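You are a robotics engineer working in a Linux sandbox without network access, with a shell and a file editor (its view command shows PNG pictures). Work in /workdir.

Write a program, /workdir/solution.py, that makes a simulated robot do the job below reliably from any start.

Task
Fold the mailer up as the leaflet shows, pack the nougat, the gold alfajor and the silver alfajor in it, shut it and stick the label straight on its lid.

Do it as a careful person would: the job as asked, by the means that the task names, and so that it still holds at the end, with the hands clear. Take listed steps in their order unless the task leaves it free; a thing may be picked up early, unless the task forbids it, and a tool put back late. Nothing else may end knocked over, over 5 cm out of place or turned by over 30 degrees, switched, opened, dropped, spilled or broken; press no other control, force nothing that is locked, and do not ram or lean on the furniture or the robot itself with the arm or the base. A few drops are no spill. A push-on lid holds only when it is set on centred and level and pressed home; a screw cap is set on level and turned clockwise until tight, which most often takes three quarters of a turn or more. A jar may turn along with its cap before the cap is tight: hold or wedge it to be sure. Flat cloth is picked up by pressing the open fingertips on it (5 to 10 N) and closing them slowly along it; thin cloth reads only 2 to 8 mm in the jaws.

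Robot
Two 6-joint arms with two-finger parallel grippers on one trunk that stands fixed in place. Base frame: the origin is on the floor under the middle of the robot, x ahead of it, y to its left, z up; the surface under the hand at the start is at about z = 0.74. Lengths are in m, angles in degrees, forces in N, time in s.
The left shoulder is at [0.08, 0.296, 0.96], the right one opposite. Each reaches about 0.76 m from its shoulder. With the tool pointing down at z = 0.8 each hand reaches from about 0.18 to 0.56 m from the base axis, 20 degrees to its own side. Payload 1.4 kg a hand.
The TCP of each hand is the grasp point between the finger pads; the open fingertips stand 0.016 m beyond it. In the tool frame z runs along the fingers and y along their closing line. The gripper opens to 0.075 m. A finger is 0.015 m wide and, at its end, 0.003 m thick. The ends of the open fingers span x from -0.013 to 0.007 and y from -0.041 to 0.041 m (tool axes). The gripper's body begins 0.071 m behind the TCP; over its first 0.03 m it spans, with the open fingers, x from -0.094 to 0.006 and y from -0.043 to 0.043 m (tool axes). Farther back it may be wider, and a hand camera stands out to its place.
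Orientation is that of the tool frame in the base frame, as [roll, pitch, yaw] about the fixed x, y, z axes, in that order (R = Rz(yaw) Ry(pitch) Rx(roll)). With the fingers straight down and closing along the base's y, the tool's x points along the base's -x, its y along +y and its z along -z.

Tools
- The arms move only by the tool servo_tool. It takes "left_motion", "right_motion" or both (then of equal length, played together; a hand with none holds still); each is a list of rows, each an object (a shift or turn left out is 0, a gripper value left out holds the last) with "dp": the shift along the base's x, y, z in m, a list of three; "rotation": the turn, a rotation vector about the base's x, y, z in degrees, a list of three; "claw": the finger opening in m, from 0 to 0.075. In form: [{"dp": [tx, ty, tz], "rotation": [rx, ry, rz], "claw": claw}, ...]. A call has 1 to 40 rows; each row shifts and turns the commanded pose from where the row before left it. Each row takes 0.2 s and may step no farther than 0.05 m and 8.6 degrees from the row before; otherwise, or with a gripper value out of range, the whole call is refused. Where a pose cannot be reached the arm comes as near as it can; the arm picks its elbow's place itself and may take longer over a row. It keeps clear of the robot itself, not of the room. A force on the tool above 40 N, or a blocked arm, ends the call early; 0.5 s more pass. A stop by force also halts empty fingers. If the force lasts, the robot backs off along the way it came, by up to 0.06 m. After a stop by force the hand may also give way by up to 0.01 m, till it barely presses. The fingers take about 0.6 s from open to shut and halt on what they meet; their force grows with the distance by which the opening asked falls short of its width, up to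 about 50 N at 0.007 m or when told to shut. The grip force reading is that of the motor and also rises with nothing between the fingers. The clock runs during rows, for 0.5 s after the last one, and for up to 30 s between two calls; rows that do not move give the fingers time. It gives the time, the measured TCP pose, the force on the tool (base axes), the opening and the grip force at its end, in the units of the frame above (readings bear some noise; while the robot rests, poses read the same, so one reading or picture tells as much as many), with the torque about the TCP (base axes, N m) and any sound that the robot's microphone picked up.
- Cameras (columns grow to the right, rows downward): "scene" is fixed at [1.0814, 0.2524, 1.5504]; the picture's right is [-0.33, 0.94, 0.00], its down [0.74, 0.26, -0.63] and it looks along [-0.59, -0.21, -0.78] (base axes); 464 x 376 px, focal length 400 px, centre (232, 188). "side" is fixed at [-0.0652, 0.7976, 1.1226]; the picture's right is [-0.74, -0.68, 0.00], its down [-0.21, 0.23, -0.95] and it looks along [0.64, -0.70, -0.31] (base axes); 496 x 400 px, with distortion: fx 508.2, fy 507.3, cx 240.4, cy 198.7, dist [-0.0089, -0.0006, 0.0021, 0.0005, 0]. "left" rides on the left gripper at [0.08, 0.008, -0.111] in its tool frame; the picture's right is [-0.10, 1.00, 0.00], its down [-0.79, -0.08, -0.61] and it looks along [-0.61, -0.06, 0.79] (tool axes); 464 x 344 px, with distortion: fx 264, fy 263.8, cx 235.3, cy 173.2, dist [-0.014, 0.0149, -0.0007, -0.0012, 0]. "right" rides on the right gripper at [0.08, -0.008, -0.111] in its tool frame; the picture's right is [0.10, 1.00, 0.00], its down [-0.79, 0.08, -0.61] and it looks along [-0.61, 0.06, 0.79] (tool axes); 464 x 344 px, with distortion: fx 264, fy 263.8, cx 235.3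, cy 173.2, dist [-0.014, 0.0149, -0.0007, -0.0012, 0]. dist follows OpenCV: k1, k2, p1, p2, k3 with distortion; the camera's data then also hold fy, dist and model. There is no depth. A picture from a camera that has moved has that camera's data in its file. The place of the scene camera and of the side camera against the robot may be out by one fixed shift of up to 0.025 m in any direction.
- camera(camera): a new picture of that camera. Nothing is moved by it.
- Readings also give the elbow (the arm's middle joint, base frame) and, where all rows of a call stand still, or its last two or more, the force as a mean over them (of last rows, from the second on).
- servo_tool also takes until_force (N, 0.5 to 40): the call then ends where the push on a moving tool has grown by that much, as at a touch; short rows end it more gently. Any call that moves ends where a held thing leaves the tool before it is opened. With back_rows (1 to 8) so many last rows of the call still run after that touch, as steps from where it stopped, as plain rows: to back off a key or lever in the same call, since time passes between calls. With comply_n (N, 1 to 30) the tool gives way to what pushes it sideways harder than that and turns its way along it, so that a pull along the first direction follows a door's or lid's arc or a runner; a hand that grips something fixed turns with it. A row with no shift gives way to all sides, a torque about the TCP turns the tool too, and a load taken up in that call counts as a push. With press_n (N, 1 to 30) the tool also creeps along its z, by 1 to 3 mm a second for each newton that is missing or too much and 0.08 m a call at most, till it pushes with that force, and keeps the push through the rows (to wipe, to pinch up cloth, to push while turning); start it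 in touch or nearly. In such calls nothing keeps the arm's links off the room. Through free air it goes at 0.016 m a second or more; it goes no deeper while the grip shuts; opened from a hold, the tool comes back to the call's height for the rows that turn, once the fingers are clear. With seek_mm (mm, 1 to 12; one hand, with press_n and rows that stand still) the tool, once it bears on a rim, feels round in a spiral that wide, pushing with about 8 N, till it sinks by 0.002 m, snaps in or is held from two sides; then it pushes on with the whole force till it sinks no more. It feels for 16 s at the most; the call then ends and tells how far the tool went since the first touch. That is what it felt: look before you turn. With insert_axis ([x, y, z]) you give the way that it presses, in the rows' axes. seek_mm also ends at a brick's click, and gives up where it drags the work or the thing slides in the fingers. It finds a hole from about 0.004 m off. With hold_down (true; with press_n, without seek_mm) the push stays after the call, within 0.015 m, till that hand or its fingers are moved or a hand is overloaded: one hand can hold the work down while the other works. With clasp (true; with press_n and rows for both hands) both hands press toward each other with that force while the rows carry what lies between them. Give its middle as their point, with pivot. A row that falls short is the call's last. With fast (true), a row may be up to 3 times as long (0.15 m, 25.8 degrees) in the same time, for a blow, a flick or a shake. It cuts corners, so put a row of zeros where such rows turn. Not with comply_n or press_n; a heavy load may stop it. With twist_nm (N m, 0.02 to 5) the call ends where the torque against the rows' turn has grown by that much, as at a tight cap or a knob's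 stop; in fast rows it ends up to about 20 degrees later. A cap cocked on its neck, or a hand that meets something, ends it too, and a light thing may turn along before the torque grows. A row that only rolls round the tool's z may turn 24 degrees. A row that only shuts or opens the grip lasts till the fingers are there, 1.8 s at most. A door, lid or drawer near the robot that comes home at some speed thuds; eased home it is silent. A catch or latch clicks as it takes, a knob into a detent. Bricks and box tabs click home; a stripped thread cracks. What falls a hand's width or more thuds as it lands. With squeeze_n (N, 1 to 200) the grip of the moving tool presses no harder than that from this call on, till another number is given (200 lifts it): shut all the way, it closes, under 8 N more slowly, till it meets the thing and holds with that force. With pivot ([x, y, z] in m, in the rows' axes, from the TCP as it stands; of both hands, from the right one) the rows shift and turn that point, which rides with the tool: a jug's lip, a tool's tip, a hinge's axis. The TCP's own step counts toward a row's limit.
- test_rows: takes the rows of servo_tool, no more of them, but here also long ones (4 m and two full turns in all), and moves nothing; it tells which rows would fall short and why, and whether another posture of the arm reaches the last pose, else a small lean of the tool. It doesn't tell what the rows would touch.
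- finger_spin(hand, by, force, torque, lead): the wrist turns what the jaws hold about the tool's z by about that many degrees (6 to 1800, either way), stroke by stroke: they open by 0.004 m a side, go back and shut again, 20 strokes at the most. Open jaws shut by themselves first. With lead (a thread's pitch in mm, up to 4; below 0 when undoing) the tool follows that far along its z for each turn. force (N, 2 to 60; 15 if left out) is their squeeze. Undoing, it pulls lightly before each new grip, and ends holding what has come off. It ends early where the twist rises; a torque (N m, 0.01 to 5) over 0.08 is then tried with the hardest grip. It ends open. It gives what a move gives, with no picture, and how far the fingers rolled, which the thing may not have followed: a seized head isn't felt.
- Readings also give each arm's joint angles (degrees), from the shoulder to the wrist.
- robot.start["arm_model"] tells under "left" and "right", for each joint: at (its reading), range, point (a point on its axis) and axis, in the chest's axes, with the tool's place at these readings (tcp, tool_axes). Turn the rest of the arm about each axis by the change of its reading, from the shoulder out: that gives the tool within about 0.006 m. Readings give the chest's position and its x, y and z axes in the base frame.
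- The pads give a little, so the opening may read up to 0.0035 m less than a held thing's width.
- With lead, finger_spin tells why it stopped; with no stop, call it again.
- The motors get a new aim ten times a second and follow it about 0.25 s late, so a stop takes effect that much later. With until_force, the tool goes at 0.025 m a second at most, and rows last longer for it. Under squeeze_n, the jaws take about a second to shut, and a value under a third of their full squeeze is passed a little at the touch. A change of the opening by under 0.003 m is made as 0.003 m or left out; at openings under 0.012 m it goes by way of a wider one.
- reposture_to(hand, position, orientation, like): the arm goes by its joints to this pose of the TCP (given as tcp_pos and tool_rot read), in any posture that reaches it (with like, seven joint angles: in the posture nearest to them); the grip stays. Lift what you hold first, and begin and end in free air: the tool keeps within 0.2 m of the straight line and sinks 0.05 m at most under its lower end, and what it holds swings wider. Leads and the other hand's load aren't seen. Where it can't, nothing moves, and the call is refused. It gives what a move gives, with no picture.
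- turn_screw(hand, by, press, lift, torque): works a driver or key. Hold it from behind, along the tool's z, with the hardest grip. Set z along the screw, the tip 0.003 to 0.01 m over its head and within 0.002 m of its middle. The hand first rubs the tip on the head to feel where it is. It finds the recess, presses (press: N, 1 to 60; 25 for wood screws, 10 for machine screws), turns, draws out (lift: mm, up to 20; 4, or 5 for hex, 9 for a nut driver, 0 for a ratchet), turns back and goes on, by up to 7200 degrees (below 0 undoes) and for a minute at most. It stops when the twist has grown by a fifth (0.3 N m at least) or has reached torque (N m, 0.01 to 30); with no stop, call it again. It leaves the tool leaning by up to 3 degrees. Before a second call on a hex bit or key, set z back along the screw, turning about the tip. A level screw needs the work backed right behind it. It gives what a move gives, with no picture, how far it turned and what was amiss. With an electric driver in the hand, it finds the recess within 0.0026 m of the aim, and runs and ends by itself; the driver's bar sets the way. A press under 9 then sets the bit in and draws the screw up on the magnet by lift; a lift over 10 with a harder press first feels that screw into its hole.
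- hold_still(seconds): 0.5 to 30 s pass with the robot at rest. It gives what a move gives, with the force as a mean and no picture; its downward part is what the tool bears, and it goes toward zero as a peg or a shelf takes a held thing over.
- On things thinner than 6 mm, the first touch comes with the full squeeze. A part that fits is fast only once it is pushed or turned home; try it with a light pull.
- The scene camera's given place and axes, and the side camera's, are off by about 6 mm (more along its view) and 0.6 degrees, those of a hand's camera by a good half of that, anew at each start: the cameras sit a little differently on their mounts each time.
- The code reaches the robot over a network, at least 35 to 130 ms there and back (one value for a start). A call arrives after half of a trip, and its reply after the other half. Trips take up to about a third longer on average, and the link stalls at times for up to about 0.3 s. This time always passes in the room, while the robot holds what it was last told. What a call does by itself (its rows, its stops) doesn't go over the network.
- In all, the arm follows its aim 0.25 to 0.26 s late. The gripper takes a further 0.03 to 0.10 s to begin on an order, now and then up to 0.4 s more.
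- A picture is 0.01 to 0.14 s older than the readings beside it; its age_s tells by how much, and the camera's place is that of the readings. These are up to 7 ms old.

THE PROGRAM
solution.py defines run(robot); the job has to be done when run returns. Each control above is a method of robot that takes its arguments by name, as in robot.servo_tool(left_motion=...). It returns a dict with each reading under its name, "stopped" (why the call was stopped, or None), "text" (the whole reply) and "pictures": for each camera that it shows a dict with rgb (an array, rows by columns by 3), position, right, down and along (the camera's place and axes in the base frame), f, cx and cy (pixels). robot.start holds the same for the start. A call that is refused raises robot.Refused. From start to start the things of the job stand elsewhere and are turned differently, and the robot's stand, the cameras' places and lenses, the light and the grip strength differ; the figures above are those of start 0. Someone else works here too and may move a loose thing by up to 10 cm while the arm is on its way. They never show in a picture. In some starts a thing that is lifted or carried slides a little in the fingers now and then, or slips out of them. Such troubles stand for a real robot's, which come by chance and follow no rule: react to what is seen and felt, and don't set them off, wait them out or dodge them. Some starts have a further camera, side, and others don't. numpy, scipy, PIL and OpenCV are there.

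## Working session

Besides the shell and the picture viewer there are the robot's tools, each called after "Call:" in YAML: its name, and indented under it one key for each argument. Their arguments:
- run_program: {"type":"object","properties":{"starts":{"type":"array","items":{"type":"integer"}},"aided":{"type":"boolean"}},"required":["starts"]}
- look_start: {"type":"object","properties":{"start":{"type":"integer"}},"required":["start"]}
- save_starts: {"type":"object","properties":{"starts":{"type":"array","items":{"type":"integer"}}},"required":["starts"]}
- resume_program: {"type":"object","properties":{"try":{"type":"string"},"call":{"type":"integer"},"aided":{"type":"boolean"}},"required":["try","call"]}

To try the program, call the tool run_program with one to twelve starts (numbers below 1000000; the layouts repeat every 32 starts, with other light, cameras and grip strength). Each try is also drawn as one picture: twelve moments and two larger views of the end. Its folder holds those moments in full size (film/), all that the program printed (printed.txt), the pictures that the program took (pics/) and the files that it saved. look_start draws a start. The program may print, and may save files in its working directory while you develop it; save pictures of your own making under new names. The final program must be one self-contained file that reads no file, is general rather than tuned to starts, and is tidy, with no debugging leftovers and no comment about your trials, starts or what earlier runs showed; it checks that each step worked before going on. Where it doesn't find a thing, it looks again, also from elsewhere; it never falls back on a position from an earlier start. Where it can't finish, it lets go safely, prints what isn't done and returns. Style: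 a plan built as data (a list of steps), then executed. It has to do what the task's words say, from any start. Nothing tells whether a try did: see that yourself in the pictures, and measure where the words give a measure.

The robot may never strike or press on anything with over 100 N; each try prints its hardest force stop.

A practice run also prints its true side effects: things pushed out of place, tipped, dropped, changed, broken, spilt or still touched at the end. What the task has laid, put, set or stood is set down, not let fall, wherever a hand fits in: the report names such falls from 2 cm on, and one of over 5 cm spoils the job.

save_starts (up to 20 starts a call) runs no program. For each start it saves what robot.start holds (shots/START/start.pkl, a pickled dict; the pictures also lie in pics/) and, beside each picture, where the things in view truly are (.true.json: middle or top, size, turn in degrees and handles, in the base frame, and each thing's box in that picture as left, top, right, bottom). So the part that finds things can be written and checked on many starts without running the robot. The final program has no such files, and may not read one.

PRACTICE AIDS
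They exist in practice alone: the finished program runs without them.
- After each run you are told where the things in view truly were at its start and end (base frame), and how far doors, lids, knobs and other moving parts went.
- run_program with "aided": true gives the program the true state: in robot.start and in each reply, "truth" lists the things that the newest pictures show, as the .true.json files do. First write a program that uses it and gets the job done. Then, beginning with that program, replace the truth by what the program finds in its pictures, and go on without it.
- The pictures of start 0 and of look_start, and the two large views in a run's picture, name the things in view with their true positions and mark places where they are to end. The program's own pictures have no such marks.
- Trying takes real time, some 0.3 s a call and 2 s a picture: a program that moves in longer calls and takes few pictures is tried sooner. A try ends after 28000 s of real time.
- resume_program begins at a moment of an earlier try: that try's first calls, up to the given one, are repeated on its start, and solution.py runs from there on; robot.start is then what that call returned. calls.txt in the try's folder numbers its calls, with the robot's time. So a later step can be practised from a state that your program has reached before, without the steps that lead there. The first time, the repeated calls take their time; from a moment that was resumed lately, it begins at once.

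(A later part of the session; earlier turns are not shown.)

```bash
cd /workdir; cat src/g_job.py; cat exp/steps.py; cat devhead.py
```

```text
# ---------------------------------------------------------------- the job's state

class Thing:
    """A loose thing that is to be packed, or the label."""

    def __init__(self, name, frame):
        self.name, self.frame, self.halves = name, frame, LOOKS[name].halves
        self.round = self.halves[0] == self.halves[1]

    def fits(self, opening):
        """Whether jaws that are this far open may be holding it."""
        return 0.0001 < opening < 0.0012 if self.name == "label" else abs(opening - 2 * self.halves[1]) < 0.007


def lying(x, y, yaw):
    """The frame of the mailer on the table."""
    return pose(np.stack(np.broadcast_arrays(x, y, TABLE + CARD / 2), -1), rot(EZ, yaw))


class Job:
    """What is known of the mailer and the things round it, and the moves that every step needs."""

    SURE = 0.33

    def __init__(self, rig):
        self.rig, self.mailer, self.label, self.corner = rig, None, None, None
        self.fixtures = {"trunk": TRUNK}
        self.things, self.packed, self.kept, self.rounds = {}, {}, [], []

    def other(self, hand):
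        return self.rig.left if hand is self.rig.right else self.rig.right

    def solids(self, ignored=()):
        """What stands on the table or lies in the box, as boxes by name."""
        solids = {**self.fixtures, **{name: (thing.frame, thing.halves) for name, thing in self.things.items()},
                  **{name: (self.mailer.frame @ thing.frame, thing.halves) for name, thing in self.packed.items()}}
        return {name: solid for name, solid in solids.items() if name not in ignored}

    def inside(self, points):
        """How far points are from the table's near edge and its left end."""
        return np.minimum(points[..., 0] - self.corner[0], self.corner[1] - points[..., 1])

    def park(self):
        """Parks the hands that keep hold of nothing, and returns them."""
        free = [hand for hand in self.rig.hands.values() if hand not in self.kept]
        self.travel({hand: parked(hand) for hand in free if np.linalg.norm(gap(hand.goal, parked(hand).tool)) > 0.01})
        return free

    def views(self):
        return [self.rig.view(name) for name in self.rig.fixed[:1] + list(SIDES)]

    def seek(self, name, views, middle=TABLE_MIDDLE, halves=(0.33, 0.54)):
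        """Takes the place of the label or a thing from these views. Tells whether they show it."""
        look, known = LOOKS[name], {**self.solids((name,)), **solids_of(self.mailer)}
        views = [copy.deepcopy(view) for view in views]
        for view in views:
            view.hide_solids(solid for other, solid in known.items() if other not in ("trunk", "leaflet") and not other.startswith(name))
        score, top = spot(views, look, pose((*middle[:2], TABLE + look.top)), halves)
        show_find(self, name, score, top)  #dev
        if score > self.SURE and name == "label":
            self.label, self.fixtures["label feeder"] = top, (top @ pose((0.041, 0, -look.top / 2)), vec(0.06, 0.06, look.top / 2))
        elif score > self.SURE:
            self.things[name] = Thing(name, top @ pose(-EZ * look.top / 2))
        return score > self.SURE

    def find(self, name):
        """Looks for the label or a thing where it last was, and failing that all over the table."""
        last = self.label if name == "label" else self.things[name].frame
        if not (self.seek(name, self.views(), last[:3, 3], (0.13, 0.13)) or self.seek(name, survey(self.rig, self.park()))):
            raise Unfinished(f"the {name} is not to be seen")

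    def rest(self, thing, place):
        """The frame, in that of the mailer, in which a thing comes to lie when it is let down at a place in the box."""
        under = [other.frame[2, 3] + other.halves[2] for other in self.packed.values()
                 if distances(vec(*place[:2, 3], other.frame[2, 3]), {other: (other.frame, other.halves)})[0] < thing.halves[1] - 0.01]
        return pose((*place[:2, 3], max(under + [CARD / 2]) + thing.halves[2]), rot(EZ, yaw_of(place)))

    def check_grip(self, hand, undisturbed=True):
        """If a hand has lost what it carried, lifts it clear, looks where the thing has got to and raises Unfinished."""
        if hand.carries and not undisturbed:
            self.rig.wait(2.0)
        if hand.carries is None or hand.carries.fits(hand.opening):
            return
        name, place, hand.carries = hand.carries.name, hand.tool() @ hand.grip, None
        self.rig.move({hand: Stop(hand.goal, 0.02).but(EZ * max(TABLE + 0.13 - hand.goal[2, 3], 0))}, 0.08, squeeze_n=200)
        if name != "label":
            self.retrieve(name, place[:2, 3])
        raise Unfinished(f"the {name} slips from the fingers")

    def retrieve(self, name, place):
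        """Finds a thing that fell at a place. If that was over the box and it is not on the table, it lies in the box, at a height that is not counted on."""
        height = LOOKS[name].halves[2]
        self.things[name] = Thing(name, pose((*place, TABLE + height)))
        margin = 0 if self.seek(name, survey(self.rig, self.park())) else 0.06
        u, v, _ = apply(inv(self.mailer.frame), self.things[name].frame[:3, 3])
        if abs(u) < HALF_DEPTH + margin and abs(v) < HALF_WIDTH + margin:
            self.packed[name] = Thing(self.things.pop(name).name, pose((u, v, -height)))

    def follow(self, motion):
        """Takes the mailer to have slid over the table with a hand."""
        frame = motion @ self.mailer.frame
        self.mailer = Mailer(lying(*frame[:2, 3], yaw_of(frame)), self.mailer.angles)

    def look(self, unsure=None, shift=0.006, turn=2.0, reach=16):
        """Brings the mailer's place and creases up to date; unsure gives creases and the angles that they may have."""
        views = self.views()

        def fitted(mailer, *doubts):
            slack = {name: 2.5 for name in NAMES[1:] if abs(mailer[name]) > 1}
            for name, angles in (unsure or {}).items():
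                expected, slack[name] = mailer[name], 8
                mailer = min((mailer.folded({name: angle}) for angle in [expected, *angles]),
                             key=lambda shape: mismatch(views, shape) + 3e-6 * abs(shape[name] - expected))
            return Fit([copy.copy(view) for view in views], mailer, *doubts[:2], slack).run(doubts[2])

        fit = fitted(self.mailer, shift, turn, reach)
        if fit.share() < 0.45:
            trace("  relocating", fit.agreement)  #dev
            fit = max(fit, fitted(relocated(views, self.mailer), 0.012, 4, 24), key=Fit.share)
        self.mailer = fit.mailer
        report(self, fit)  #dev
        return fit

    def go(self, hand, stop, caution):
        """Takes one hand to a stop through free air. Tells whether it got there."""
        rig, way = self.rig, route(hand, stop, self.other(hand), {**self.solids(), **solids_of(self.mailer)}, caution)
        there = bool(way) and rig.move({hand: way}, 0.25, free=True, probe=True, jaws=hand.carries is None)
        if there and hand.adrift:
            rig.anchor(hand)
            rig.move({hand: stop}, 0.05, jaws=False)
        self.check_grip(hand, there)
        return there

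    def travel(self, stops):
        """Takes the hands to these stops through free air, one after the other."""
        waiting = list(stops)
        for caution in (0, 1, 1, 2, 0):
            waiting = [hand for hand in waiting if not self.go(hand, stops[hand], caution)]
            if not waiting:
                return
            aside = self.other(waiting[0])
            if caution and aside not in self.kept and self.go(aside, parked(aside), 0):
                waiting += [aside] if aside in stops and aside not in waiting else []
        raise Unfinished("no free way for the hands")

    def play(self, script, phases, speed, **options):
        """Runs the moments of these phases."""
        moments = [moment for moment in script if moment.phase in phases.split()]
        if phases in STEPWISE and len(moments) > 1:  #dev
            return all([self.play([moment], phases, speed, **options) for moment in moments])  #dev
        paths = {hand: [] for moment in moments for hand in moment.stops}
        for moment in moments:
            for hand, path in paths.items():
                path.append(moment.stops.get(hand, path[-1] if path else hand.held()))
        done = self.rig.move(paths, speed, **options)
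        show_move(self, phases, paths)  #dev
        return done

    def plan(self, action):
        """The best way of doing an action: its tightness, its parameters and its hands."""
        plans = []
        for way in action.ways(self):
            plans.append((*choose(lambda p: judge(action.script(self, p, *way), self.solids(action.ignores), self.kept), action.ranges(self, *way)), way))
            if plans[-1][1] < 0.65:
                break
        cost, worst, p, way = min(plans, key=lambda plan: plan[0])
        show_plan(self, action, plans, cost, worst, p, way)  #dev
        return worst, p, way

    def approach(self, action):
        """Plans an action, takes the hands to its start and looks again, until the plan still holds. Returns its script and its way."""
        for _ in range(4):
            worst, p, way = self.plan(action)
            if worst > 1.4:
                worst, p, way = self.plan(action)
            if worst > 1.4:
                raise Unfinished("the hands cannot get at it")
            starts = action.script(self, p, *way)[0].stops
            idle = [hand for hand in self.rig.hands.values() if hand not in starts and hand not in self.kept]
            self.travel({**{hand: parked(hand) for hand in idle if np.linalg.norm(gap(hand.goal, parked(hand).tool)) > 0.01}, **starts})
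            action.look(self)
            script = action.script(self, p, *way)
            if all(np.linalg.norm(gap(hand.goal, stop.tool) * (1, 1, 1, 0.1, 0.1, 0.1)) < 0.028 for hand, stop in script[0].stops.items()):
                return script, way
        raise Unfinished("things do not stay where they were seen")


class Action:
    """A step of the plan. It is performed until it is done, in one of its ways and with parameters chosen from its ranges."""

    tries, ignores = 3, ()

    def ways(self, job):
        return [()]

    def look(self, job):
        job.look()

    def perform(self, job):
        script, way = job.approach(self)
        self.run(job, script, *way)


class Calibrate(Action):
    """Finds the flat blank and uses it as the measure for both arms and all cameras."""

    tries, glanced = 4, False

    def done(self, job):
        return bool(job.rounds) and np.linalg.norm(gap(job.rounds[-1][0], job.mailer.frame)[:3]) < 0.045

    def perform(self, job):
        rig, hands = job.rig, list(job.rig.hands.values())
        if job.mailer is None:
            views, self.glanced = survey(rig, hands) if self.glanced else job.views(), True
            frame = find_blank(views, TABLE + CARD / 2)
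            if frame is None:
                return
            job.mailer = Fit(views, Mailer(frame), 0.03, 5).run().mailer
        seen, blank = [], job.mailer
        for hand in hands:
            rig.move({job.other(hand): parked(job.other(hand))}, 0.25, free=True)
            seen.append(sightings(rig, hand, blank))
        rig.move({hand: parked(hand) for hand in hands}, 0.25, free=True)
        rounds = job.rounds[-1:] + [(blank.frame, seen[0] + seen[1])]
        found, frame, misfit = solve_offsets(rig, rounds) if min(map(len, seen)) >= 3 else (None, None, np.inf)
        if misfit > 3:
            job.mailer, job.rounds = None, []
            return
        for hand, (offset, change) in found.items():
            hand.offset, hand.mount, hand.calibrated = offset, hand.mount @ change, True
        job.mailer, job.rounds, rig.fixed_pose = Mailer(lying(*frame[:2, 3], yaw_of(frame))), rounds, {}
        view = rig.view(rig.fixed[0])
        fit = Fit([view], job.mailer).run()
        trace(view.name, fit.agreement)  #dev
        rig.fixed_pose[view.name] = (view.pose, fit.covariance[-6:, -6:] * 0.3 + np.diag([0.0002] * 6) ** 2)
        tie_truth(job)  #dev


class Survey(Action):
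    """Finds the label on its feeder, the things to pack, the leaflet and the table's edges."""

    def done(self, job):
        return job.label is not None and len(job.things) == 3

    def perform(self, job):
        views = survey(job.rig, job.park())
        for name in LOOKS:
            job.seek(name, views)
        for view in views:
            view.hide_solids(solid for name, solid in job.fixtures.items() if name == "label feeder")
        job.corner, leaflet = find_bounds(views)
        trace("bounds", job.corner, leaflet)  #dev
        job.fixtures["leaflet"] = (pose((*leaflet, TABLE), rot(EY, 27)) @ pose((0.05, -0.21, 0.15)), vec(0.05, 0.21, 0.15))
def all_steps(): return [step for _,steps in plan() for step in steps]

# ---- development only
import pickle, os, time, json
np.set_printoptions(precision=4, suppress=True, linewidth=200)
T0 = time.time(); SPENT={'t':0}
LOG=None
def trace(*a):
    print(*a, flush=True, file=LOG)
class Counted:
    """robot proxy which counts the calls"""
    def __init__(self, robot, n=0):
        self.r, self.n, self.start, self.Refused, self.truth, self.sounds = robot, n, robot.start, robot.Refused, {}, []
        self.note(robot.start)
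    def note(self, rep):
        for t in rep.get('truth', []) or []: self.truth[t['name']] = t
        self.fresh = {t['name']: t for t in rep.get('truth', []) or []}
    def __getattr__(self, k):
        if k.startswith('__'): raise AttributeError(k)
        def f(**kw):
            t=time.time(); rep = getattr(self.r, k)(**kw); self.n += 1; self.note(rep); e=SPENT.setdefault(k,[0,0,0,0]); e[0]+=1; e[1]+=time.time()-t; e[2]+=len(rep.get('pictures') or {}); e[3]+=rep.get('time',0) and rep['time']-SPENT['t']; SPENT['t']=rep.get('time',SPENT['t'])
            for line in rep['text'].split('\n'):
                if not line.startswith(('time', 'left_', 'right_', 'chest', 'left joints', 'right joints', 'taken', 'truth', 'stops so far')) and k != 'camera':
                    trace('   [%d %s] %s' % (self.n, k, line[:220]))
            return rep
        return f
def save(obj, tag):
    while os.path.exists('state_%s.pkl' % tag): tag += 'x'
    rig = obj if isinstance(obj, Rig) else obj.rig
    r = rig.robot; rig.robot = None
    d = {'obj': obj, 'n': r.n, 'truth': r.truth}
    import copyreg, io
    class P(pickle.Pickler):
        def reducer_override(self, o):
            if type(o).__name__ in DEVCLASSES and not isinstance(o, type):
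                return (getattr, (_Ref(type(o).__name__), 'blank'), o.__dict__)
            if isinstance(o, _Ref): return (__import__('operator').itemgetter(0), ([o],))
            return NotImplemented
        def persistent_id(self, o):
            return o.name if isinstance(o, _Ref) else None
    P(open('state_%s.pkl' % tag, 'wb')).dump(d); rig.robot = r
    trace('== saved', tag, 'call', r.n, 'sim %.0f' % rig.reply['time'], 'real %.0f' % (time.time() - T0), {k:np.round(v).astype(int).tolist() for k,v in SPENT.items() if k!='t'})
DEVCLASSES = ('Rig', 'Hand', 'Chain', 'Mailer', 'View', 'Job', 'Thing', 'Fit')
class _Ref:
    def __init__(self, name): self.name = name
    @property
    def blank(self): c = globals()[self.name]; return c.__new__(c)
def load_state(path):
    class U(pickle.Unpickler):
        def persistent_load(self, name): return _Ref(name)
    return U(open(path, 'rb')).load()
def load(robot, path):
    d = load_state(path); obj = d['obj']; rig = obj if isinstance(obj, Rig) else obj.rig
    rig.robot = Counted(robot, d['n']); rig.robot.truth = {**d['truth'], **rig.robot.truth}
    return obj
def short(n):
    return ''.join({'left':'L','right':'R','front':'f','back':'b','outer':'o','inner':'i','top':'t','ear':'e','wall':'','lid':'lid','wing':'w','tuck':'','flap':'flap','mailer':''}.get(w,w) for w in n.split())
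WATCH=[]
def angles(rig):
    T=rig.robot.fresh; m=T.get('mailer')
    return ' '.join('%s%.0f'%(short(k),t['now']) for k,t in sorted(T.items()) if 'now' in t and abs(t['now'])>=0.5 and (abs(t['now']-90)>2.5 or 'lid' in k or 'flap' in k))+''.join(' %s%s'%(k[:4],t['centre']) for k,t in T.items() if k in WATCH)+(' M%s %.0f'%(m['centre'],m['yaw']+90) if m else '')
def tip_at(point, axes, at=(0, 0, 0.0146)):
    return pose(np.asarray(point) - axes @ np.asarray(at, float), axes)
TRUE_NAME={'front':'mailer front wall','back':'mailer back wall','lid':'mailer lid','flap':'mailer tuck flap'}
for _s in SIDES: TRUE_NAME.update({f'{_s} front ear':f'mailer {_s} front ear',f'{_s} back ear':f'mailer {_s} back ear',f'{_s} outer':f'mailer {_s} outer wall',f'{_s} top':f'mailer {_s} wall top',f'{_s} inner':f'mailer {_s} inner wall',f'{_s} wing':f'mailer {_s} lid wing'})
def true_pose(m): return pose([*m['centre'][:2],0.7415],rot(EZ,m['yaw']+90))
def report(job,fit):
    T=job.rig.robot.fresh; M=job.mailer; out=''
    if 'mailer' in T and hasattr(job,'to_mine'):
        g=gap(job.to_mine@true_pose(T['mailer']),M.frame); out='err %.1f %.1f %.1f'%(g[0]*1e3,g[1]*1e3,math.degrees(g[5]))
    for n in NAMES[1:]:
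        t=T.get(TRUE_NAME[n],{}).get('now')
        if (abs(M[n])>1 or (t and abs(t)>1.5)) and not (abs(M[n]-90)<3.5 and (t is None or abs(t-90)<2.5) and 'lid' not in TRUE_NAME[n]): out+=' %s %.0f/%s'%(short(TRUE_NAME[n]),M[n],'?' if t is None else '%.0f'%t)
    trace('  look',fit.agreement,out)
def show_plan(job,action,plans,cost,worst,p,way):
    if QUIET: return
    trace('PLAN',type(action).__name__,getattr(action,'panel',getattr(action,'name','')),[getattr(w,'name',w) for w in way],'cost %.2f worst %.2f'%(cost,worst),len(plans),' '.join('%s=%.3g'%kv for kv in p.items()),'call',getattr(job.rig.robot,'n',0))
    if worst>0.97:
        judge.verbose=max(0.7,worst-0.05); judge(action.script(job,p,*way),job.solids(action.ignores),job.kept); judge.verbose=False
def true_fixtures(job,T):
    job.to_mine=X=job.mailer.frame@inv(true_pose(T['mailer']))
    for n in ('label feeder','label','nougat','gold alfajor','silver alfajor'):
        if n in T:
            b=(X@pose(T[n]['centre'],rot(EZ,T[n]['yaw'])),np.array(T[n]['size'])/2)
            if n.startswith('label'): job.fixtures[n]=b
            else: job.things[n]=Thing(n,b[0])
def tie_truth(job):
    T=getattr(job.rig.robot,'truth',{})
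    if 'mailer' in T: job.to_mine=job.mailer.frame@inv(true_pose(T['mailer']))
def show_find(job,name,score,top):
    t=getattr(job.rig.robot,'truth',{}).get(name); out=''
    if t and hasattr(job,'to_mine'): out='err %s %.0f'%(((top[:3,3]-apply(job.to_mine,t['centre']))[:2]*1e3).round(),wrap(yaw_of(top)-yaw_of(job.to_mine)-t['yaw']-90*(name=='label'),180)*('alf' not in name))
    trace('  seek',name,'%.2f'%score,top[:2,3].round(3),'%.0f'%yaw_of(top),out)
def culprits(placed,around):
    out=[]
    for h,(c,touch) in placed.items():
        v={n:float(crowding(c,{n:b},touch+('table',)).max()) for n,b in around.items()}; v['table']=float(crowding(c,{'x':TRUNK},touch).max())
        n=max(v,key=v.get)
        if v[n]>0.6: out.append(h.name[0]+':'+n)
    return out
def show_move(job,phases,paths):
    trace('  %-7s'%phases,' '.join('%s off%s F%s'%(h.name[0],(gap(h.goal,h.tool())[:3]@job.mailer.frame[:3,:3]*1e3).round().astype(int),(h.push()@job.mailer.frame[:3,:3]).round(1)) for h in paths).replace('  ',' '),angles(job.rig))
def start_number():
    return int(os.getcwd().split('start')[-1])
def all_truth(robot):
    T={}
    import glob
    for f in glob.glob('/workdir/shots/%d/pics/*.true.json'%(start_number()%32)):
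        for t in json.load(open(f))['things']: T.setdefault(t['name'],t)
    T.update(robot.truth); return T
STEPWISE=(); QUIET=False

def shots(job):
    job.views()
    trace('   label',{k:v for k,v in job.rig.robot.fresh.get('label',{}).items() if k not in('box','name')},[h.opening for h in job.rig.hands.values()])
```

```bash
cd /workdir; cat src/h_fold.py
```

```text
# ---------------------------------------------------------------- holding the mailer

NO_FORCE = np.zeros(3)
TILT = 10.0


def tool_at(point, axes, spot):
    """The pose that puts a spot of the tool at a point."""
    return pose(point - turned(axes, spot), axes)


def section(height):
    """The corners of the shut fingers' cross section at that height over their tips."""
    heights, *sizes = np.array(FINGER_SECTIONS)[::-1].T
    back, front, thick = (np.interp(TIP - height, heights, size) for size in sizes)
    return np.array(box_corners((back, front), (-thick, thick), (TIP - height,)))


def foremost(axes, direction, corners=section(0)):
    """The spot of the shut fingertips that stands out most in a direction."""
    reach = turned(np.swapaxes(axes, -1, -2), direction) @ corners.T
    weight = np.exp((reach - reach.max(-1, keepdims=True)) / 0.0005)
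    return weight @ corners / weight.sum(-1, keepdims=True)


def on_panel(mailer, panel, u, v, w=0.0):
    return apply(mailer.poses()[INDEX[panel]], np.stack(np.broadcast_arrays(u, v, w), -1))


def scaled(amount, direction):
    return np.asarray(amount)[..., None] * direction


def stop_of(script, phase, hand):
    return next(moment.stops[hand] for moment in reversed(script) if moment.phase == phase and hand in moment.stops)


class Press:
    """Holds a flat panel down with the shut fingertips."""

    def __init__(self, panel, us, vs):
        self.panel, self.us, self.vs = panel, us, vs

    def ranges(self, hand):
        return {"hold u": self.us, "hold v": self.vs, "hold heading": (-140, 140), "hold pitch": (-10, 10, 50), "hold roll": (-35, 0, 35)}

    def script(self, job, p, hand):
        """Where the hand starts, and the moments up to the hold."""
        mailer = job.mailer
        axes = facing(yaw_of(mailer.frame) + p["hold heading"], p["hold pitch"], p["hold roll"])
        point = on_panel(mailer, self.panel, p["hold u"], p["hold v"], CARD / 2)
        down = Stop(tool_at(point, axes, foremost(axes, -EZ)), 0.0, -10 * EZ)
        return down.but(EZ * 0.04, force=NO_FORCE), [Moment("hold", mailer, {hand: down})]

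    def take(self, job, script, hand):
        down = stop_of(script, "hold", hand)
        job.rig.move({hand: down.but(EZ * 0.006, force=NO_FORCE)}, 0.08)
        job.rig.move({hand: [down.but(force=NO_FORCE), down]}, 0.03)

    def leave(self, job, script, hand):
        down = stop_of(script, "hold", hand).but(force=NO_FORCE)
        job.rig.move({hand: [down, down.but(EZ * 0.01), down.but(EZ * 0.04)]}, 0.08)


def bumping(job, outline, places, room):
    """The cost of sliding an outline of the mailer straight to each of these places (x, y, yaw), past the things on the table."""
    now = vec(*job.mailer.frame[:2, 3], yaw_of(job.mailer.frame))
    frames = lying(*np.moveaxis(now + np.multiply.outer((0, 0.3, 0.6, 1), places - now), -1, 0))
    posts = {name: (frame, halves + EZ * (name in job.things)) for name, (frame, halves) in job.solids(job.packed).items()}
    clear = distances(outline @ np.swapaxes(frames[..., :3, :3], -1, -2) + frames[..., None, :3, 3], posts).min(-2)
    return ((np.maximum(np.minimum(clear[0], room) - clear[1:], 0) / 0.007) ** 2 + (np.maximum(np.minimum(clear[0], 0.006) - clear[1:], 0) / 0.002) ** 2).sum((0, 2))


class Slide(Action):
    """Drags the blank under the open fingertips to where both hands can fold it. The fingertips slip, so it follows only in part."""

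    tries, PRESS, FOLLOWS = 7, 6.0, vec(0.6, 0.6, 1, 1, 1, 0.42)
    PLACES = np.array(list(itertools.product(np.arange(0.35, 0.445, 0.01), np.arange(0.04, 0.235, 0.015), range(-12, 13, 4))))
    strokes = 0

    def costs(self, job, places):
        x, y, yaw = places.T
        corners = np.stack([apply(lying(*place), OUTLINES[0]) for place in places])
        handy = ((x - 0.385) / 0.025) ** 2 + (np.maximum(0.165 - y + 0.002 * yaw, 0) / 0.04) ** 2 + (np.maximum(y - 0.19, 0) / 0.03) ** 2 + (yaw / 8) ** 2
        return handy + (np.maximum(0.022 - job.inside(corners).min(1), 0) / 0.006) ** 2 + bumping(job, EDGE_POINT[::6], places, 0.02)

    def done(self, job):
        costs = self.costs(job, np.vstack([(*job.mailer.frame[:2, 3], yaw_of(job.mailer.frame)), self.PLACES]))
        self.goal = lying(*self.PLACES[costs[1:].argmin()])
        trace("slide", costs[0].round(1), costs[1:].min().round(1), self.PLACES[costs[1:].argmin()])  #dev
        return costs[0] < costs.min() + 0.5 + 0.1 * self.strokes ** 2

    def ways(self, job):
        return [(hand,) for hand in hands_for(job, None)]

    def ranges(self, job, hand):
        return {"heading": (-130, 130), "pitch": (0, 10, 45), "u": (-0.01, 0.02, 0.035)}

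    def script(self, job, p, hand):
        mailer = job.mailer
        stroke = gap(mailer.frame, self.goal) / self.FOLLOWS
        stroke = np.r_[stroke[:3] * min(1, 0.16 / max(np.linalg.norm(stroke[:3]), 0.01)), np.clip(stroke[3:], -0.8, 0.8)]
        moved, slip = Mailer(nudge(mailer.frame, stroke * self.FOLLOWS), mailer.angles), (stroke * (1 - self.FOLLOWS))[:3]
        axes, point, spot = facing(yaw_of(mailer.frame) + p["heading"], p["pitch"]), on_panel(mailer, "base", p["u"], 0, CARD / 2) - slip / 2, vec(0.007, 0, TIP)
        down = Stop(tool_at(point, axes, spot), 0.07, -self.PRESS * EZ, spot=spot)
        pulling = down.but(force=self.PRESS * (0.45 * stroke[:3] / max(np.linalg.norm(stroke[:3]), 0.02) - EZ))
        light, there = down.but(force=NO_FORCE), pulling.but(tool=tool_at(point + stroke[:3], rot_exp(stroke[3:]) @ axes, spot))
        before = [("start", light.but(EZ * 0.04)), ("down", light.but(EZ * 0.005)), ("press", light), ("press", down), ("drag", pulling)]
        after = [("drag", there), ("up", there.but(force=NO_FORCE)), ("up", there.but(EZ * 0.07, force=NO_FORCE))]
        return [Moment(phase, shape, {hand: stop}) for shape, stops in ((mailer, before), (moved, after)) for phase, stop in stops]

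    def run(self, job, script, hand):
        job.play(script, "down", 0.08)
        job.play(script, "press", 0.03)
        job.play(script, "drag", 0.03)
        job.play(script, "up", 0.08)
        job.mailer, self.strokes = script[-1].mailer, self.strokes + 1
        job.look(shift=0.025, turn=6, reach=40)


# ---------------------------------------------------------------- folding

FULL_FOLD = 141.0
DWELL = 7.0


def set_after(peak):
    """The angle that a crease keeps after it was held at the peak."""
    return 0.63 * (peak - 10)


def outward(panel):
    return np.array(PANELS[panel][2] + (0,), float)


def hands_for(job, names):
    """The named hands, or both with the nearer one first."""
    hands = job.rig.hands
    return [hands[name] for name in names.split()] if names else sorted(hands.values(), key=lambda hand: -hand.side * job.mailer.frame[1, 3])


def crease_heading(panel, flip):
    """The heading along a crease of the flat blank, with the panel on the hand's left (flip 1) or right."""
    out = outward(panel)
    return wrap(math.degrees(math.atan2(out[1], out[0])) - 90 * flip)


def flips(job, hand, panel):
    """The flips that the hand's wrist can turn to, the easier one first."""
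    turn = {flip: abs(wrap(yaw_of(job.mailer.frame) + crease_heading(panel, flip) - bearing(hand, job.mailer.frame[:3, 3]))) for flip in (1, -1)}
    return sorted((flip for flip in turn if turn[flip] < 130), key=turn.get)


def length_of(panel):
    """How far a panel reaches from its crease, without its tabs."""
    return (OUTLINES[INDEX[panel]] - CREASE_POINT[INDEX[panel]]).dot(outward(panel)).max() - 0.004 * panel.endswith("inner")


class Pry(Action):
    """Raises a panel off the table with one hand: a fingertip presses at the crease,
    the other finger's pad grips the panel's edge, and the hand rolls over. Part of the bend stays."""

    SQUEEZE, PRESS, tries = 7.0, 12.0, 8

    def __init__(self, panel, hand, along, rolls, enough):
        self.panel, self.hand, self.along, self.rolls, self.enough = panel, hand, along, rolls, enough
        self.slips = self.strokes = 0

    def done(self, job):
        return job.mailer[self.panel] > self.enough - 3 * max(self.strokes - 2, 0)

    def ways(self, job):
        return [(hand, flip, roll) for roll in self.rolls for hand in hands_for(job, self.hand) for flip in flips(job, hand, self.panel)]

    def ranges(self, job, *way):
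        return {"side": (-1, 1), "along": self.along, "pitch": (-12, 2, 14), "end pitch": (-25, 2, 40)}

    def script(self, job, p, hand, flip, roll):
        mailer, out, i = job.mailer, outward(self.panel), INDEX[self.panel]
        frame, begin = mailer.frame[:3, :3], max(mailer[self.panel], 0)
        reach = length_of(self.panel) * math.cos(math.radians(begin))
        opening = min(0.075, reach + 0.009)
        spare = float(np.clip(opening - reach, 0.0045, 0.007))
        tilt = math.degrees(CARD / opening) + (1.2, 2.0, 0.6)[self.slips % 3] if begin < 5 else 0.0
        along = p["along"] * (np.sign(p["side"]) if self.panel == "front" else 1)
        pivot = apply(mailer.frame, CREASE_POINT[i] + scaled(along, np.abs(np.cross(out, EZ))) + out * (reach + spare - opening) + EZ * CARD / 2)

        def stop(angle, claw):
            pitch = p["pitch"] + (p["end pitch"] - p["pitch"]) * max(0.0, angle - 12) / (roll - 12)
            axes = frame @ rot(CREASE_AXIS[i], angle - tilt) @ facing(crease_heading(self.panel, flip), pitch)
            tip = np.stack(np.broadcast_arrays(np.clip(pitch * 0.002, -0.007, 0.007), -flip * claw / 2, TIP), -1)
            return Stop(tool_at(pivot, axes, tip), claw, -self.PRESS * EZ, ("all", "table"), tip)

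        down, left = stop(0, opening), mailer.folded({self.panel: set_after(begin + roll)})
        off = stop(roll, opening).but(force=NO_FORCE)
        wide = stop(0, min(0.075, opening + 0.014 * (begin > 12))).but(force=NO_FORCE)
        return [Moment("start", mailer, {hand: wide.but(EZ * 0.045, touch=(self.panel,))}), Moment("near", mailer, {hand: wide.but(EZ * 0.007)}),
                Moment("press", mailer, {hand: down.but(force=NO_FORCE)}), Moment("press", mailer, {hand: down}),
                *(Moment("roll", mailer.folded({self.panel: begin + angle}), {hand: stop(angle, opening - spare - 0.002)}) for angle in np.linspace(0, roll, 6)[1:]),
                Moment("leave", left, {hand: off}), Moment("leave", left, {hand: off.but(EZ * 0.012)}),
                Moment("leave", left, {hand: stop(roll / 2, opening).but(EZ * 0.05, force=NO_FORCE)})]

    def run(self, job, script, hand, flip, roll):
        rig = job.rig
        opening = stop_of(script, "press", hand).claw
        empty = opening - 0.021
        job.play(script, "near", 0.08)
        rig.settle([hand], 0.001, 2)
        job.play(script, "press", 0.03)
        rig.grip(hand, empty, squeeze_n=self.SQUEEZE)
        trace("  opening", hand.opening, opening)  #dev
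        self.slips += 1
        steep = job.mailer[self.panel] > 18
        if steep or hand.opening > empty + 0.003:
            job.play(script, "roll", 0.08, jaws=False)
            if steep or hand.opening > empty + 0.003:
                rig.wait(4.0)
                job.mailer, self.slips, self.strokes = script[-1].mailer, self.slips - 1, self.strokes + 1
            trace("  opening", hand.opening)  #dev
            rig.grip(hand, opening, squeeze_n=200)
            job.play(script, "leave", 0.1)
        else:
            rig.move({hand: [hand.held().but(force=NO_FORCE), script[0].stops[hand]]}, 0.08, squeeze_n=200)
        job.look({self.panel: range(0, 66, 8)}, shift=0.01)


def pinching(shape, panel, u, v, aim, flip):
    """The tool's pose with the fingers on either face of a panel. Their tips are at (u, v) of the blank, and they point along aim in it."""
    axes = rot(EZ, aim) @ np.array([flip * EY, flip * EZ, EX]).T
    return shape.poses()[INDEX[panel]] @ tool_at(np.stack(np.broadcast_arrays(u, v, 0.0), -1), axes, EZ * TIP)


def shapes_between(one, other, step=22.0):
    count = max(1, math.ceil(np.abs(other.angles - one.angles).sum() / step))
    return [Mailer(one.frame, one.angles + (other.angles - one.angles) * k / count) for k in range(1, count + 1)]


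class Carry(Action):
    """Pinches a raised panel and carries it round until the creases have the angles of the peak, then eases it back.
    The other hand holds the mailer, or else this one presses it down."""

    MARGIN, tries = 0.009, 3

    def __init__(self, panel, hand, spot, aims, lags, peak, enough, holds=None, keep=False):
        self.panel, self.hand, self.spot, self.aims, self.lags, self.keep = panel, hand, spot, aims, lags, keep
        self.peak, self.holds, self.enough, self.crease = peak, holds, enough, next(iter(peak))

    def done(self, job):
        return job.mailer[self.crease] > self.enough

    def ways(self, job):
        return [(hand, flip, lag) for lag in self.lags for hand in hands_for(job, self.hand) for flip in (1, -1)]

    def ranges(self, job, hand, flip, lag):
        return {"u": self.spot[0], "v": self.spot[1], "aim": self.aims, **(self.holds.ranges(job.other(hand)) if self.holds else {})}

    def rest(self, mailer):
        return mailer.folded({name: max(set_after(angle), mailer[name]) for name, angle in self.peak.items()})

    def script(self, job, p, hand, flip, lag):
        mailer, rest, i = job.mailer, self.rest(job.mailer), INDEX[self.panel]
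        taken, peak = mailer.folded({self.panel: mailer[self.panel] + lag}), mailer.folded(self.peak)
        radius = (np.stack(np.broadcast_arrays(p["u"], p["v"], 0.0), -1) - CREASE_POINT[i]) @ outward(self.panel)
        force = NO_FORCE if self.holds else -6 * EZ
        hinge = INDEX[self.crease]
        anchor, axis = apply(mailer.poses()[hinge], CREASE_POINT[hinge]), mailer.poses()[hinge, :3, :3] @ CREASE_AXIS[hinge]

        def grip(shape):
            tool = pinching(shape, self.panel, p["u"], p["v"], p["aim"], flip)
            foot = anchor + scaled((tool[..., :3, 3] - anchor) @ axis, axis)
            return Stop(tool, 0.0, force, (self.panel,), turned(np.swapaxes(tool[..., :3, :3], -1, -2), foot - tool[..., :3, 3]))

        near, far = radius * math.sin(math.radians(lag)), length_of(self.panel) * math.sin(math.radians(lag))
        around = grip(taken).but(scaled((near + far) / -2, taken.poses()[i, :3, 2]), claw=far - near + 2 * self.MARGIN + CARD, force=NO_FORCE)
        loose = grip(rest).but(claw=2 * self.MARGIN, force=NO_FORCE)

        def clear(stop, shape):
            """Off the panel: beyond its edge, or else back along the fingers."""
            return stop.but(scaled(length_of(self.panel) - radius + 0.02, shape.poses()[i, :3, :3] @ outward(self.panel))) if self.lags[0] else stop.back(0.045)

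        start, hold = {hand: clear(around, taken)}, []
        if self.holds:
            start[job.other(hand)], hold = self.holds.script(job, p, job.other(hand))
        there = [Moment("start", mailer, start), *hold, Moment("around", mailer, {hand: around}),
                 Moment("shut", taken, {hand: grip(taken).but(force=NO_FORCE)}), Moment("fold", taken, {hand: grip(taken)}),
                 *(Moment("fold", shape, {hand: grip(shape)}) for shape in shapes_between(taken, peak))]
        if self.keep:
            return there + [Moment("keep", peak, {hand: grip(peak).but(force=-10 * EZ)})]
        return there + [*(Moment("ease", shape, {hand: grip(shape)}) for shape in shapes_between(peak, rest, 35)),
                        Moment("ease", rest, {hand: loose.but(claw=0.0)}), Moment("leave", rest, {hand: loose}), Moment("leave", rest, {hand: clear(loose, rest)})]

    def run(self, job, script, hand, flip, lag):
        rig = job.rig
        if self.holds:
            self.holds.take(job, script, job.other(hand))
        job.play(script, "around", 0.06)
        job.play(script, "shut", 0.02)
        rig.grip(hand, 0.0)
        trace("  opening", hand.opening)  #dev
        caught = 0.001 < hand.opening < 0.005
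        if not caught:
            rig.move({hand: [stop_of(script, "around", hand), script[0].stops[hand]]}, 0.08)
        elif self.keep:
            job.play(script, "fold", 0.08)
            job.play(script, "keep", 0.05)
            job.kept.append(hand)
        else:
            job.play(script, "fold", 0.08)
            rig.wait(DWELL)
            show_move(job, "dwell", [hand])  #dev
            job.play(script, "ease", 0.1)
            rig.grip(hand, 2 * self.MARGIN)
            job.play(script, "leave", 0.08)
        if caught:
            job.mailer = script[-1].mailer
        if self.holds:
            self.holds.leave(job, script, job.other(hand))
        job.look({name: () if caught else range(0, 100, 10) for name in self.peak}, shift=0.015, turn=4, reach=32)


class Roll(Action):
    """Rolls a side strip over the ears. The hand that keeps hold tips the mailer so that a fingertip gets under the strip.
    With the jaws open, one tip then backs the outer wall and the other takes the inner wall round. The jaws bring the tabs
    over their slots, and the gripper's body presses on the wall till they click home."""

    tries = 3

    def __init__(self, side):
        self.side, self.s, self.clicked = side, SIDES[side], False
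        self.parts = tuple(f"{side} {part}" for part in ("outer", "top", "inner", "front ear", "back ear"))

    def done(self, job):
        return self.clicked

    def ways(self, job):
        return [(job.rig.hands[self.side], tilt) for tilt in ((22, 30, 14) if job.mailer[self.parts[0]] < 30 else (0,))]

    def ranges(self, job, hand, tilt):
        return {"low u": (-0.012, 0.01, 0.025), "u": (0.025, 0.03, 0.032), "low pitch": (0, 25, 50), "pitch": (42, 45, 47),
                "low roll": (35, 48, 60), "roll": (30, 45, 50)}

    def script(self, job, p, hand, tilt):
        mailer, s, keeper = job.mailer, self.s, job.other(hand)
        outer, top, inner, *ears = self.parts
        opposite = keeper.name + " outer"

        def section_of(shape, panel, v, w):
            """A point of the strip: how far inside the outer wall's crease, and how high."""
            _, v, z = apply(inv(mailer.frame), shape.point(panel, 0, s * v, w))
            return vec(HALF_WIDTH - s * v, z)

        def stop(backing, folding, force=(0, 0), low=""):
            """From the places of both fingertips, in the same terms."""
            (a, z), (across, up) = np.moveaxis((backing + folding) / 2, -1, 0), np.moveaxis(folding - backing, -1, 0)
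            axes = rot(EX, -s * np.degrees(np.arctan2(up, across))) @ facing(0, p[low + "pitch"])
            point = np.stack(np.broadcast_arrays(p[low + "u"], s * (HALF_WIDTH - a), z), -1)
            return Stop(mailer.frame @ tool_at(point, axes, vec(0.004, 0, TIP)), np.hypot(across, up),
                        mailer.frame[:3, :3] @ vec(0, -s * force[0], force[1]), self.parts)

        def shape(wall, fold=0):
            return mailer.folded({outer: wall, top: max(mailer[top], min(fold, 90)), inner: max(mailer[inner], fold - 90),
                                  **{ear: max(mailer[ear], wall) for ear in ears}})

        def slant(degrees):
            return np.stack([np.cos(np.radians(degrees)), np.sin(np.radians(degrees))], -1)

        def tipped(phase, wall, angle, v, w):
            """The mailer tipped about its opposite crease, with the shut fingers beside a point of the strip."""
            motion = turn_about(apply(mailer.frame, CREASE_POINT[INDEX[opposite]]), mailer.frame[:3, 0], s * angle)
            state = shape(wall).folded({opposite: max(mailer[opposite], angle)}).moved(motion)
            tip = section_of(state, inner, v, w)
            return Moment(phase, state, {hand: stop(tip - 0.002 * slant(p["low roll"]), tip, low="low "), keeper: keeper.held().carried(motion)})

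        def over(phase, fold, v, share, clear, force):
            """The folding tip on the inner wall, and the backing tip that far from the outer wall."""
            state, way = shape(90, fold), slant(p["roll"] * share)
            tip = section_of(state, inner, v, -0.0015)
            return Moment(phase, state, {hand: stop(tip - way * (tip[0] + clear) / way[..., :1], tip, force * slant(-fold))})

        begin = max(mailer[outer], 0)
        beside = tipped("tip", begin, tilt, 0.255, -0.015)
        upright, locked = shape(88), shape(90, 180).folded({"front": 90})
        tip = section_of(upright, inner, 0.205, -0.0015)
        shut = stop(vec(-0.0015, 0.034), vec(0.0083, 0.034)).but(claw=0.0)
        return [Moment("start", mailer, {hand: beside.stops[hand].but(touch=())}), beside, tipped("under", begin, tilt, 0.205, -0.022),
                tipped("under", begin, tilt, 0.198, -0.006), tipped("lift", max(begin, 25), tilt / 2, 0.2, -0.005),
                tipped("lift", max(begin, 55), 0, 0.203, -0.004), Moment("push", upright, {hand: stop(tip - 0.05 * slant(p["roll"]), tip, (2, 0))}),
                over("roll", 45, 0.205, 0.85, 0.016, 3.5), over("roll", 90, 0.21, 0.5, 0.012, 3.5), over("roll", 115, 0.213, 0.3, 0.008, 3.0),
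                over("roll", 140, 0.208, 0.1, 0.004, 2.0), over("close", 158, 0.199, 0, 0.002, 1.0), over("close", 178, 0.187, 0, 0.0015, 0),
                Moment("shut", locked, {hand: shut.but(EZ * 0.022)}), Moment("down", locked, {hand: shut}),
                Moment("leave", locked, {hand: shut.but(claw=0.026)}), Moment("leave", locked, {hand: shut.but(EZ * 0.055, claw=0.026)})]

    def run(self, job, script, hand, tilt):
        rig = job.rig
        job.play(script, "tip under lift push roll", 0.06)
        save(job, "r" + self.side[0])  #dev
        for _ in range(8):
            job.play(script, "close shut", 0.02, squeeze_n=10)
            rig.grip(hand, 0.0, squeeze_n=4)
            show_move(job, "sq %.4f %.0f" % (hand.opening, hand.squeeze), [hand])  #dev
            if hand.opening < 0.007:
                break
            if hand.opening < 0.0108 and hand.squeeze < 15:
                self.clicked = self.press_home(job, hand, stop_of(script, "down", hand).but(-EZ * 0.012, spot=(0.006, 0, -0.071)))
                if self.clicked:
                    break
            rig.insist({hand: Stop(hand.goal)}, 0.04, jaws=False)
            rig.insist({hand: stop_of(script, "roll", hand)}, 0.04)
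        rig.insist({hand: Stop(hand.goal)}, 0.04, jaws=False)
        rig.grip(hand, 0.026, squeeze_n=200)
        job.play(script, "leave", 0.08)
        job.mailer = script[-1].mailer if self.clicked else job.mailer
        job.look(shift=0.01, turn=3, reach=24)

    def press_home(self, job, hand, down):
        """The ears give way only slowly, so the push is kept up till the click and for a while after it."""
        rig, clicks = job.rig, job.rig.clicks
        rig.insist({hand: down.but(force=-24 * EZ)}, 0.04, jaws=False)
        for _ in range(10):
            rig.wait(3.0)
            show_move(job, "press %.0f %s" % (hand.squeeze, hand.wrench[:3]), [hand])  #dev
            if rig.clicks > clicks:
                rig.wait(8.0)
                show_move(job, "home", [hand])  #dev
                return True
        return False


class Hold(Action):
    """One hand keeps a flat panel pressed down."""

    def __init__(self, side, press):
        self.side, self.press = side, press

    def done(self, job):
        return job.rig.hands[self.side] in job.kept

    def ways(self, job):
        return [(job.rig.hands[self.side],)]

    def ranges(self, job, hand):
        return self.press.ranges(hand)

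    def script(self, job, p, hand):
        start, hold = self.press.script(job, p, hand)
        return [Moment("start", job.mailer, {hand: start}), *hold, Moment("later", job.mailer.folded({"back": 90}), hold[-1].stops)]

    def run(self, job, script, hand):
        self.press.take(job, script, hand)
        job.kept.append(hand)


class Release(Action):
    """A hand that has kept hold lets go."""

    def __init__(self, side):
        self.side = side

    def done(self, job):
        return job.rig.hands[self.side] not in job.kept

    def perform(self, job):
        hand, rig = job.rig.hands[self.side], job.rig
        job.kept.remove(hand)
        rig.move({hand: Stop(hand.goal)}, 0.05)
        rig.grip(hand, hand.opening + 0.016)
        rig.move({hand: Stop(hand.goal).but(EZ * 0.06)}, 0.08)
        show_move(job, "release", [hand])  #dev
        job.look({"back": range(50, 95, 8)})


class Keep(Action):
    """One hand pinches a finished side wall and keeps the mailer pressed down, clear of the folds that are to come."""

    def __init__(self, side, us=(-0.025, -0.005, 0.015), pitches=(10, 30, 50), later=()):
        self.side, self.us, self.pitches, self.later = side, us, pitches, later

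    def done(self, job):
        return job.rig.hands[self.side] in job.kept

    def ways(self, job):
        return [(job.rig.hands[self.side],)]

    def ranges(self, job, hand):
        return {"u": self.us, "pitch": self.pitches}

    def script(self, job, p, hand):
        frame, axes = job.mailer.frame, facing(0, p["pitch"])
        point = np.stack(np.broadcast_arrays(p["u"], hand.side * (HALF_WIDTH - 0.0034), 0.042), -1)
        foot = turned(np.swapaxes(axes, -1, -2), -0.042 * EZ) + EZ * TIP
        around = Stop(frame @ tool_at(point, axes, EZ * TIP), 0.03, touch=Roll(self.side).parts, spot=foot)
        keeping = {hand: around.but(claw=0.009, force=-10 * EZ)}
        return [Moment("start", job.mailer, {hand: around.but(EZ * 0.055)}), Moment("around", job.mailer, {hand: around}),
                Moment("keep", job.mailer, keeping), *(Moment("later", job.mailer.folded(folds), keeping) for folds in self.later)]

    def run(self, job, script, hand):
        job.play(script, "around", 0.08)
        job.rig.grip(hand, 0.0)
        job.play(script, "keep", 0.05, jaws=False)
        job.kept.append(hand)
```

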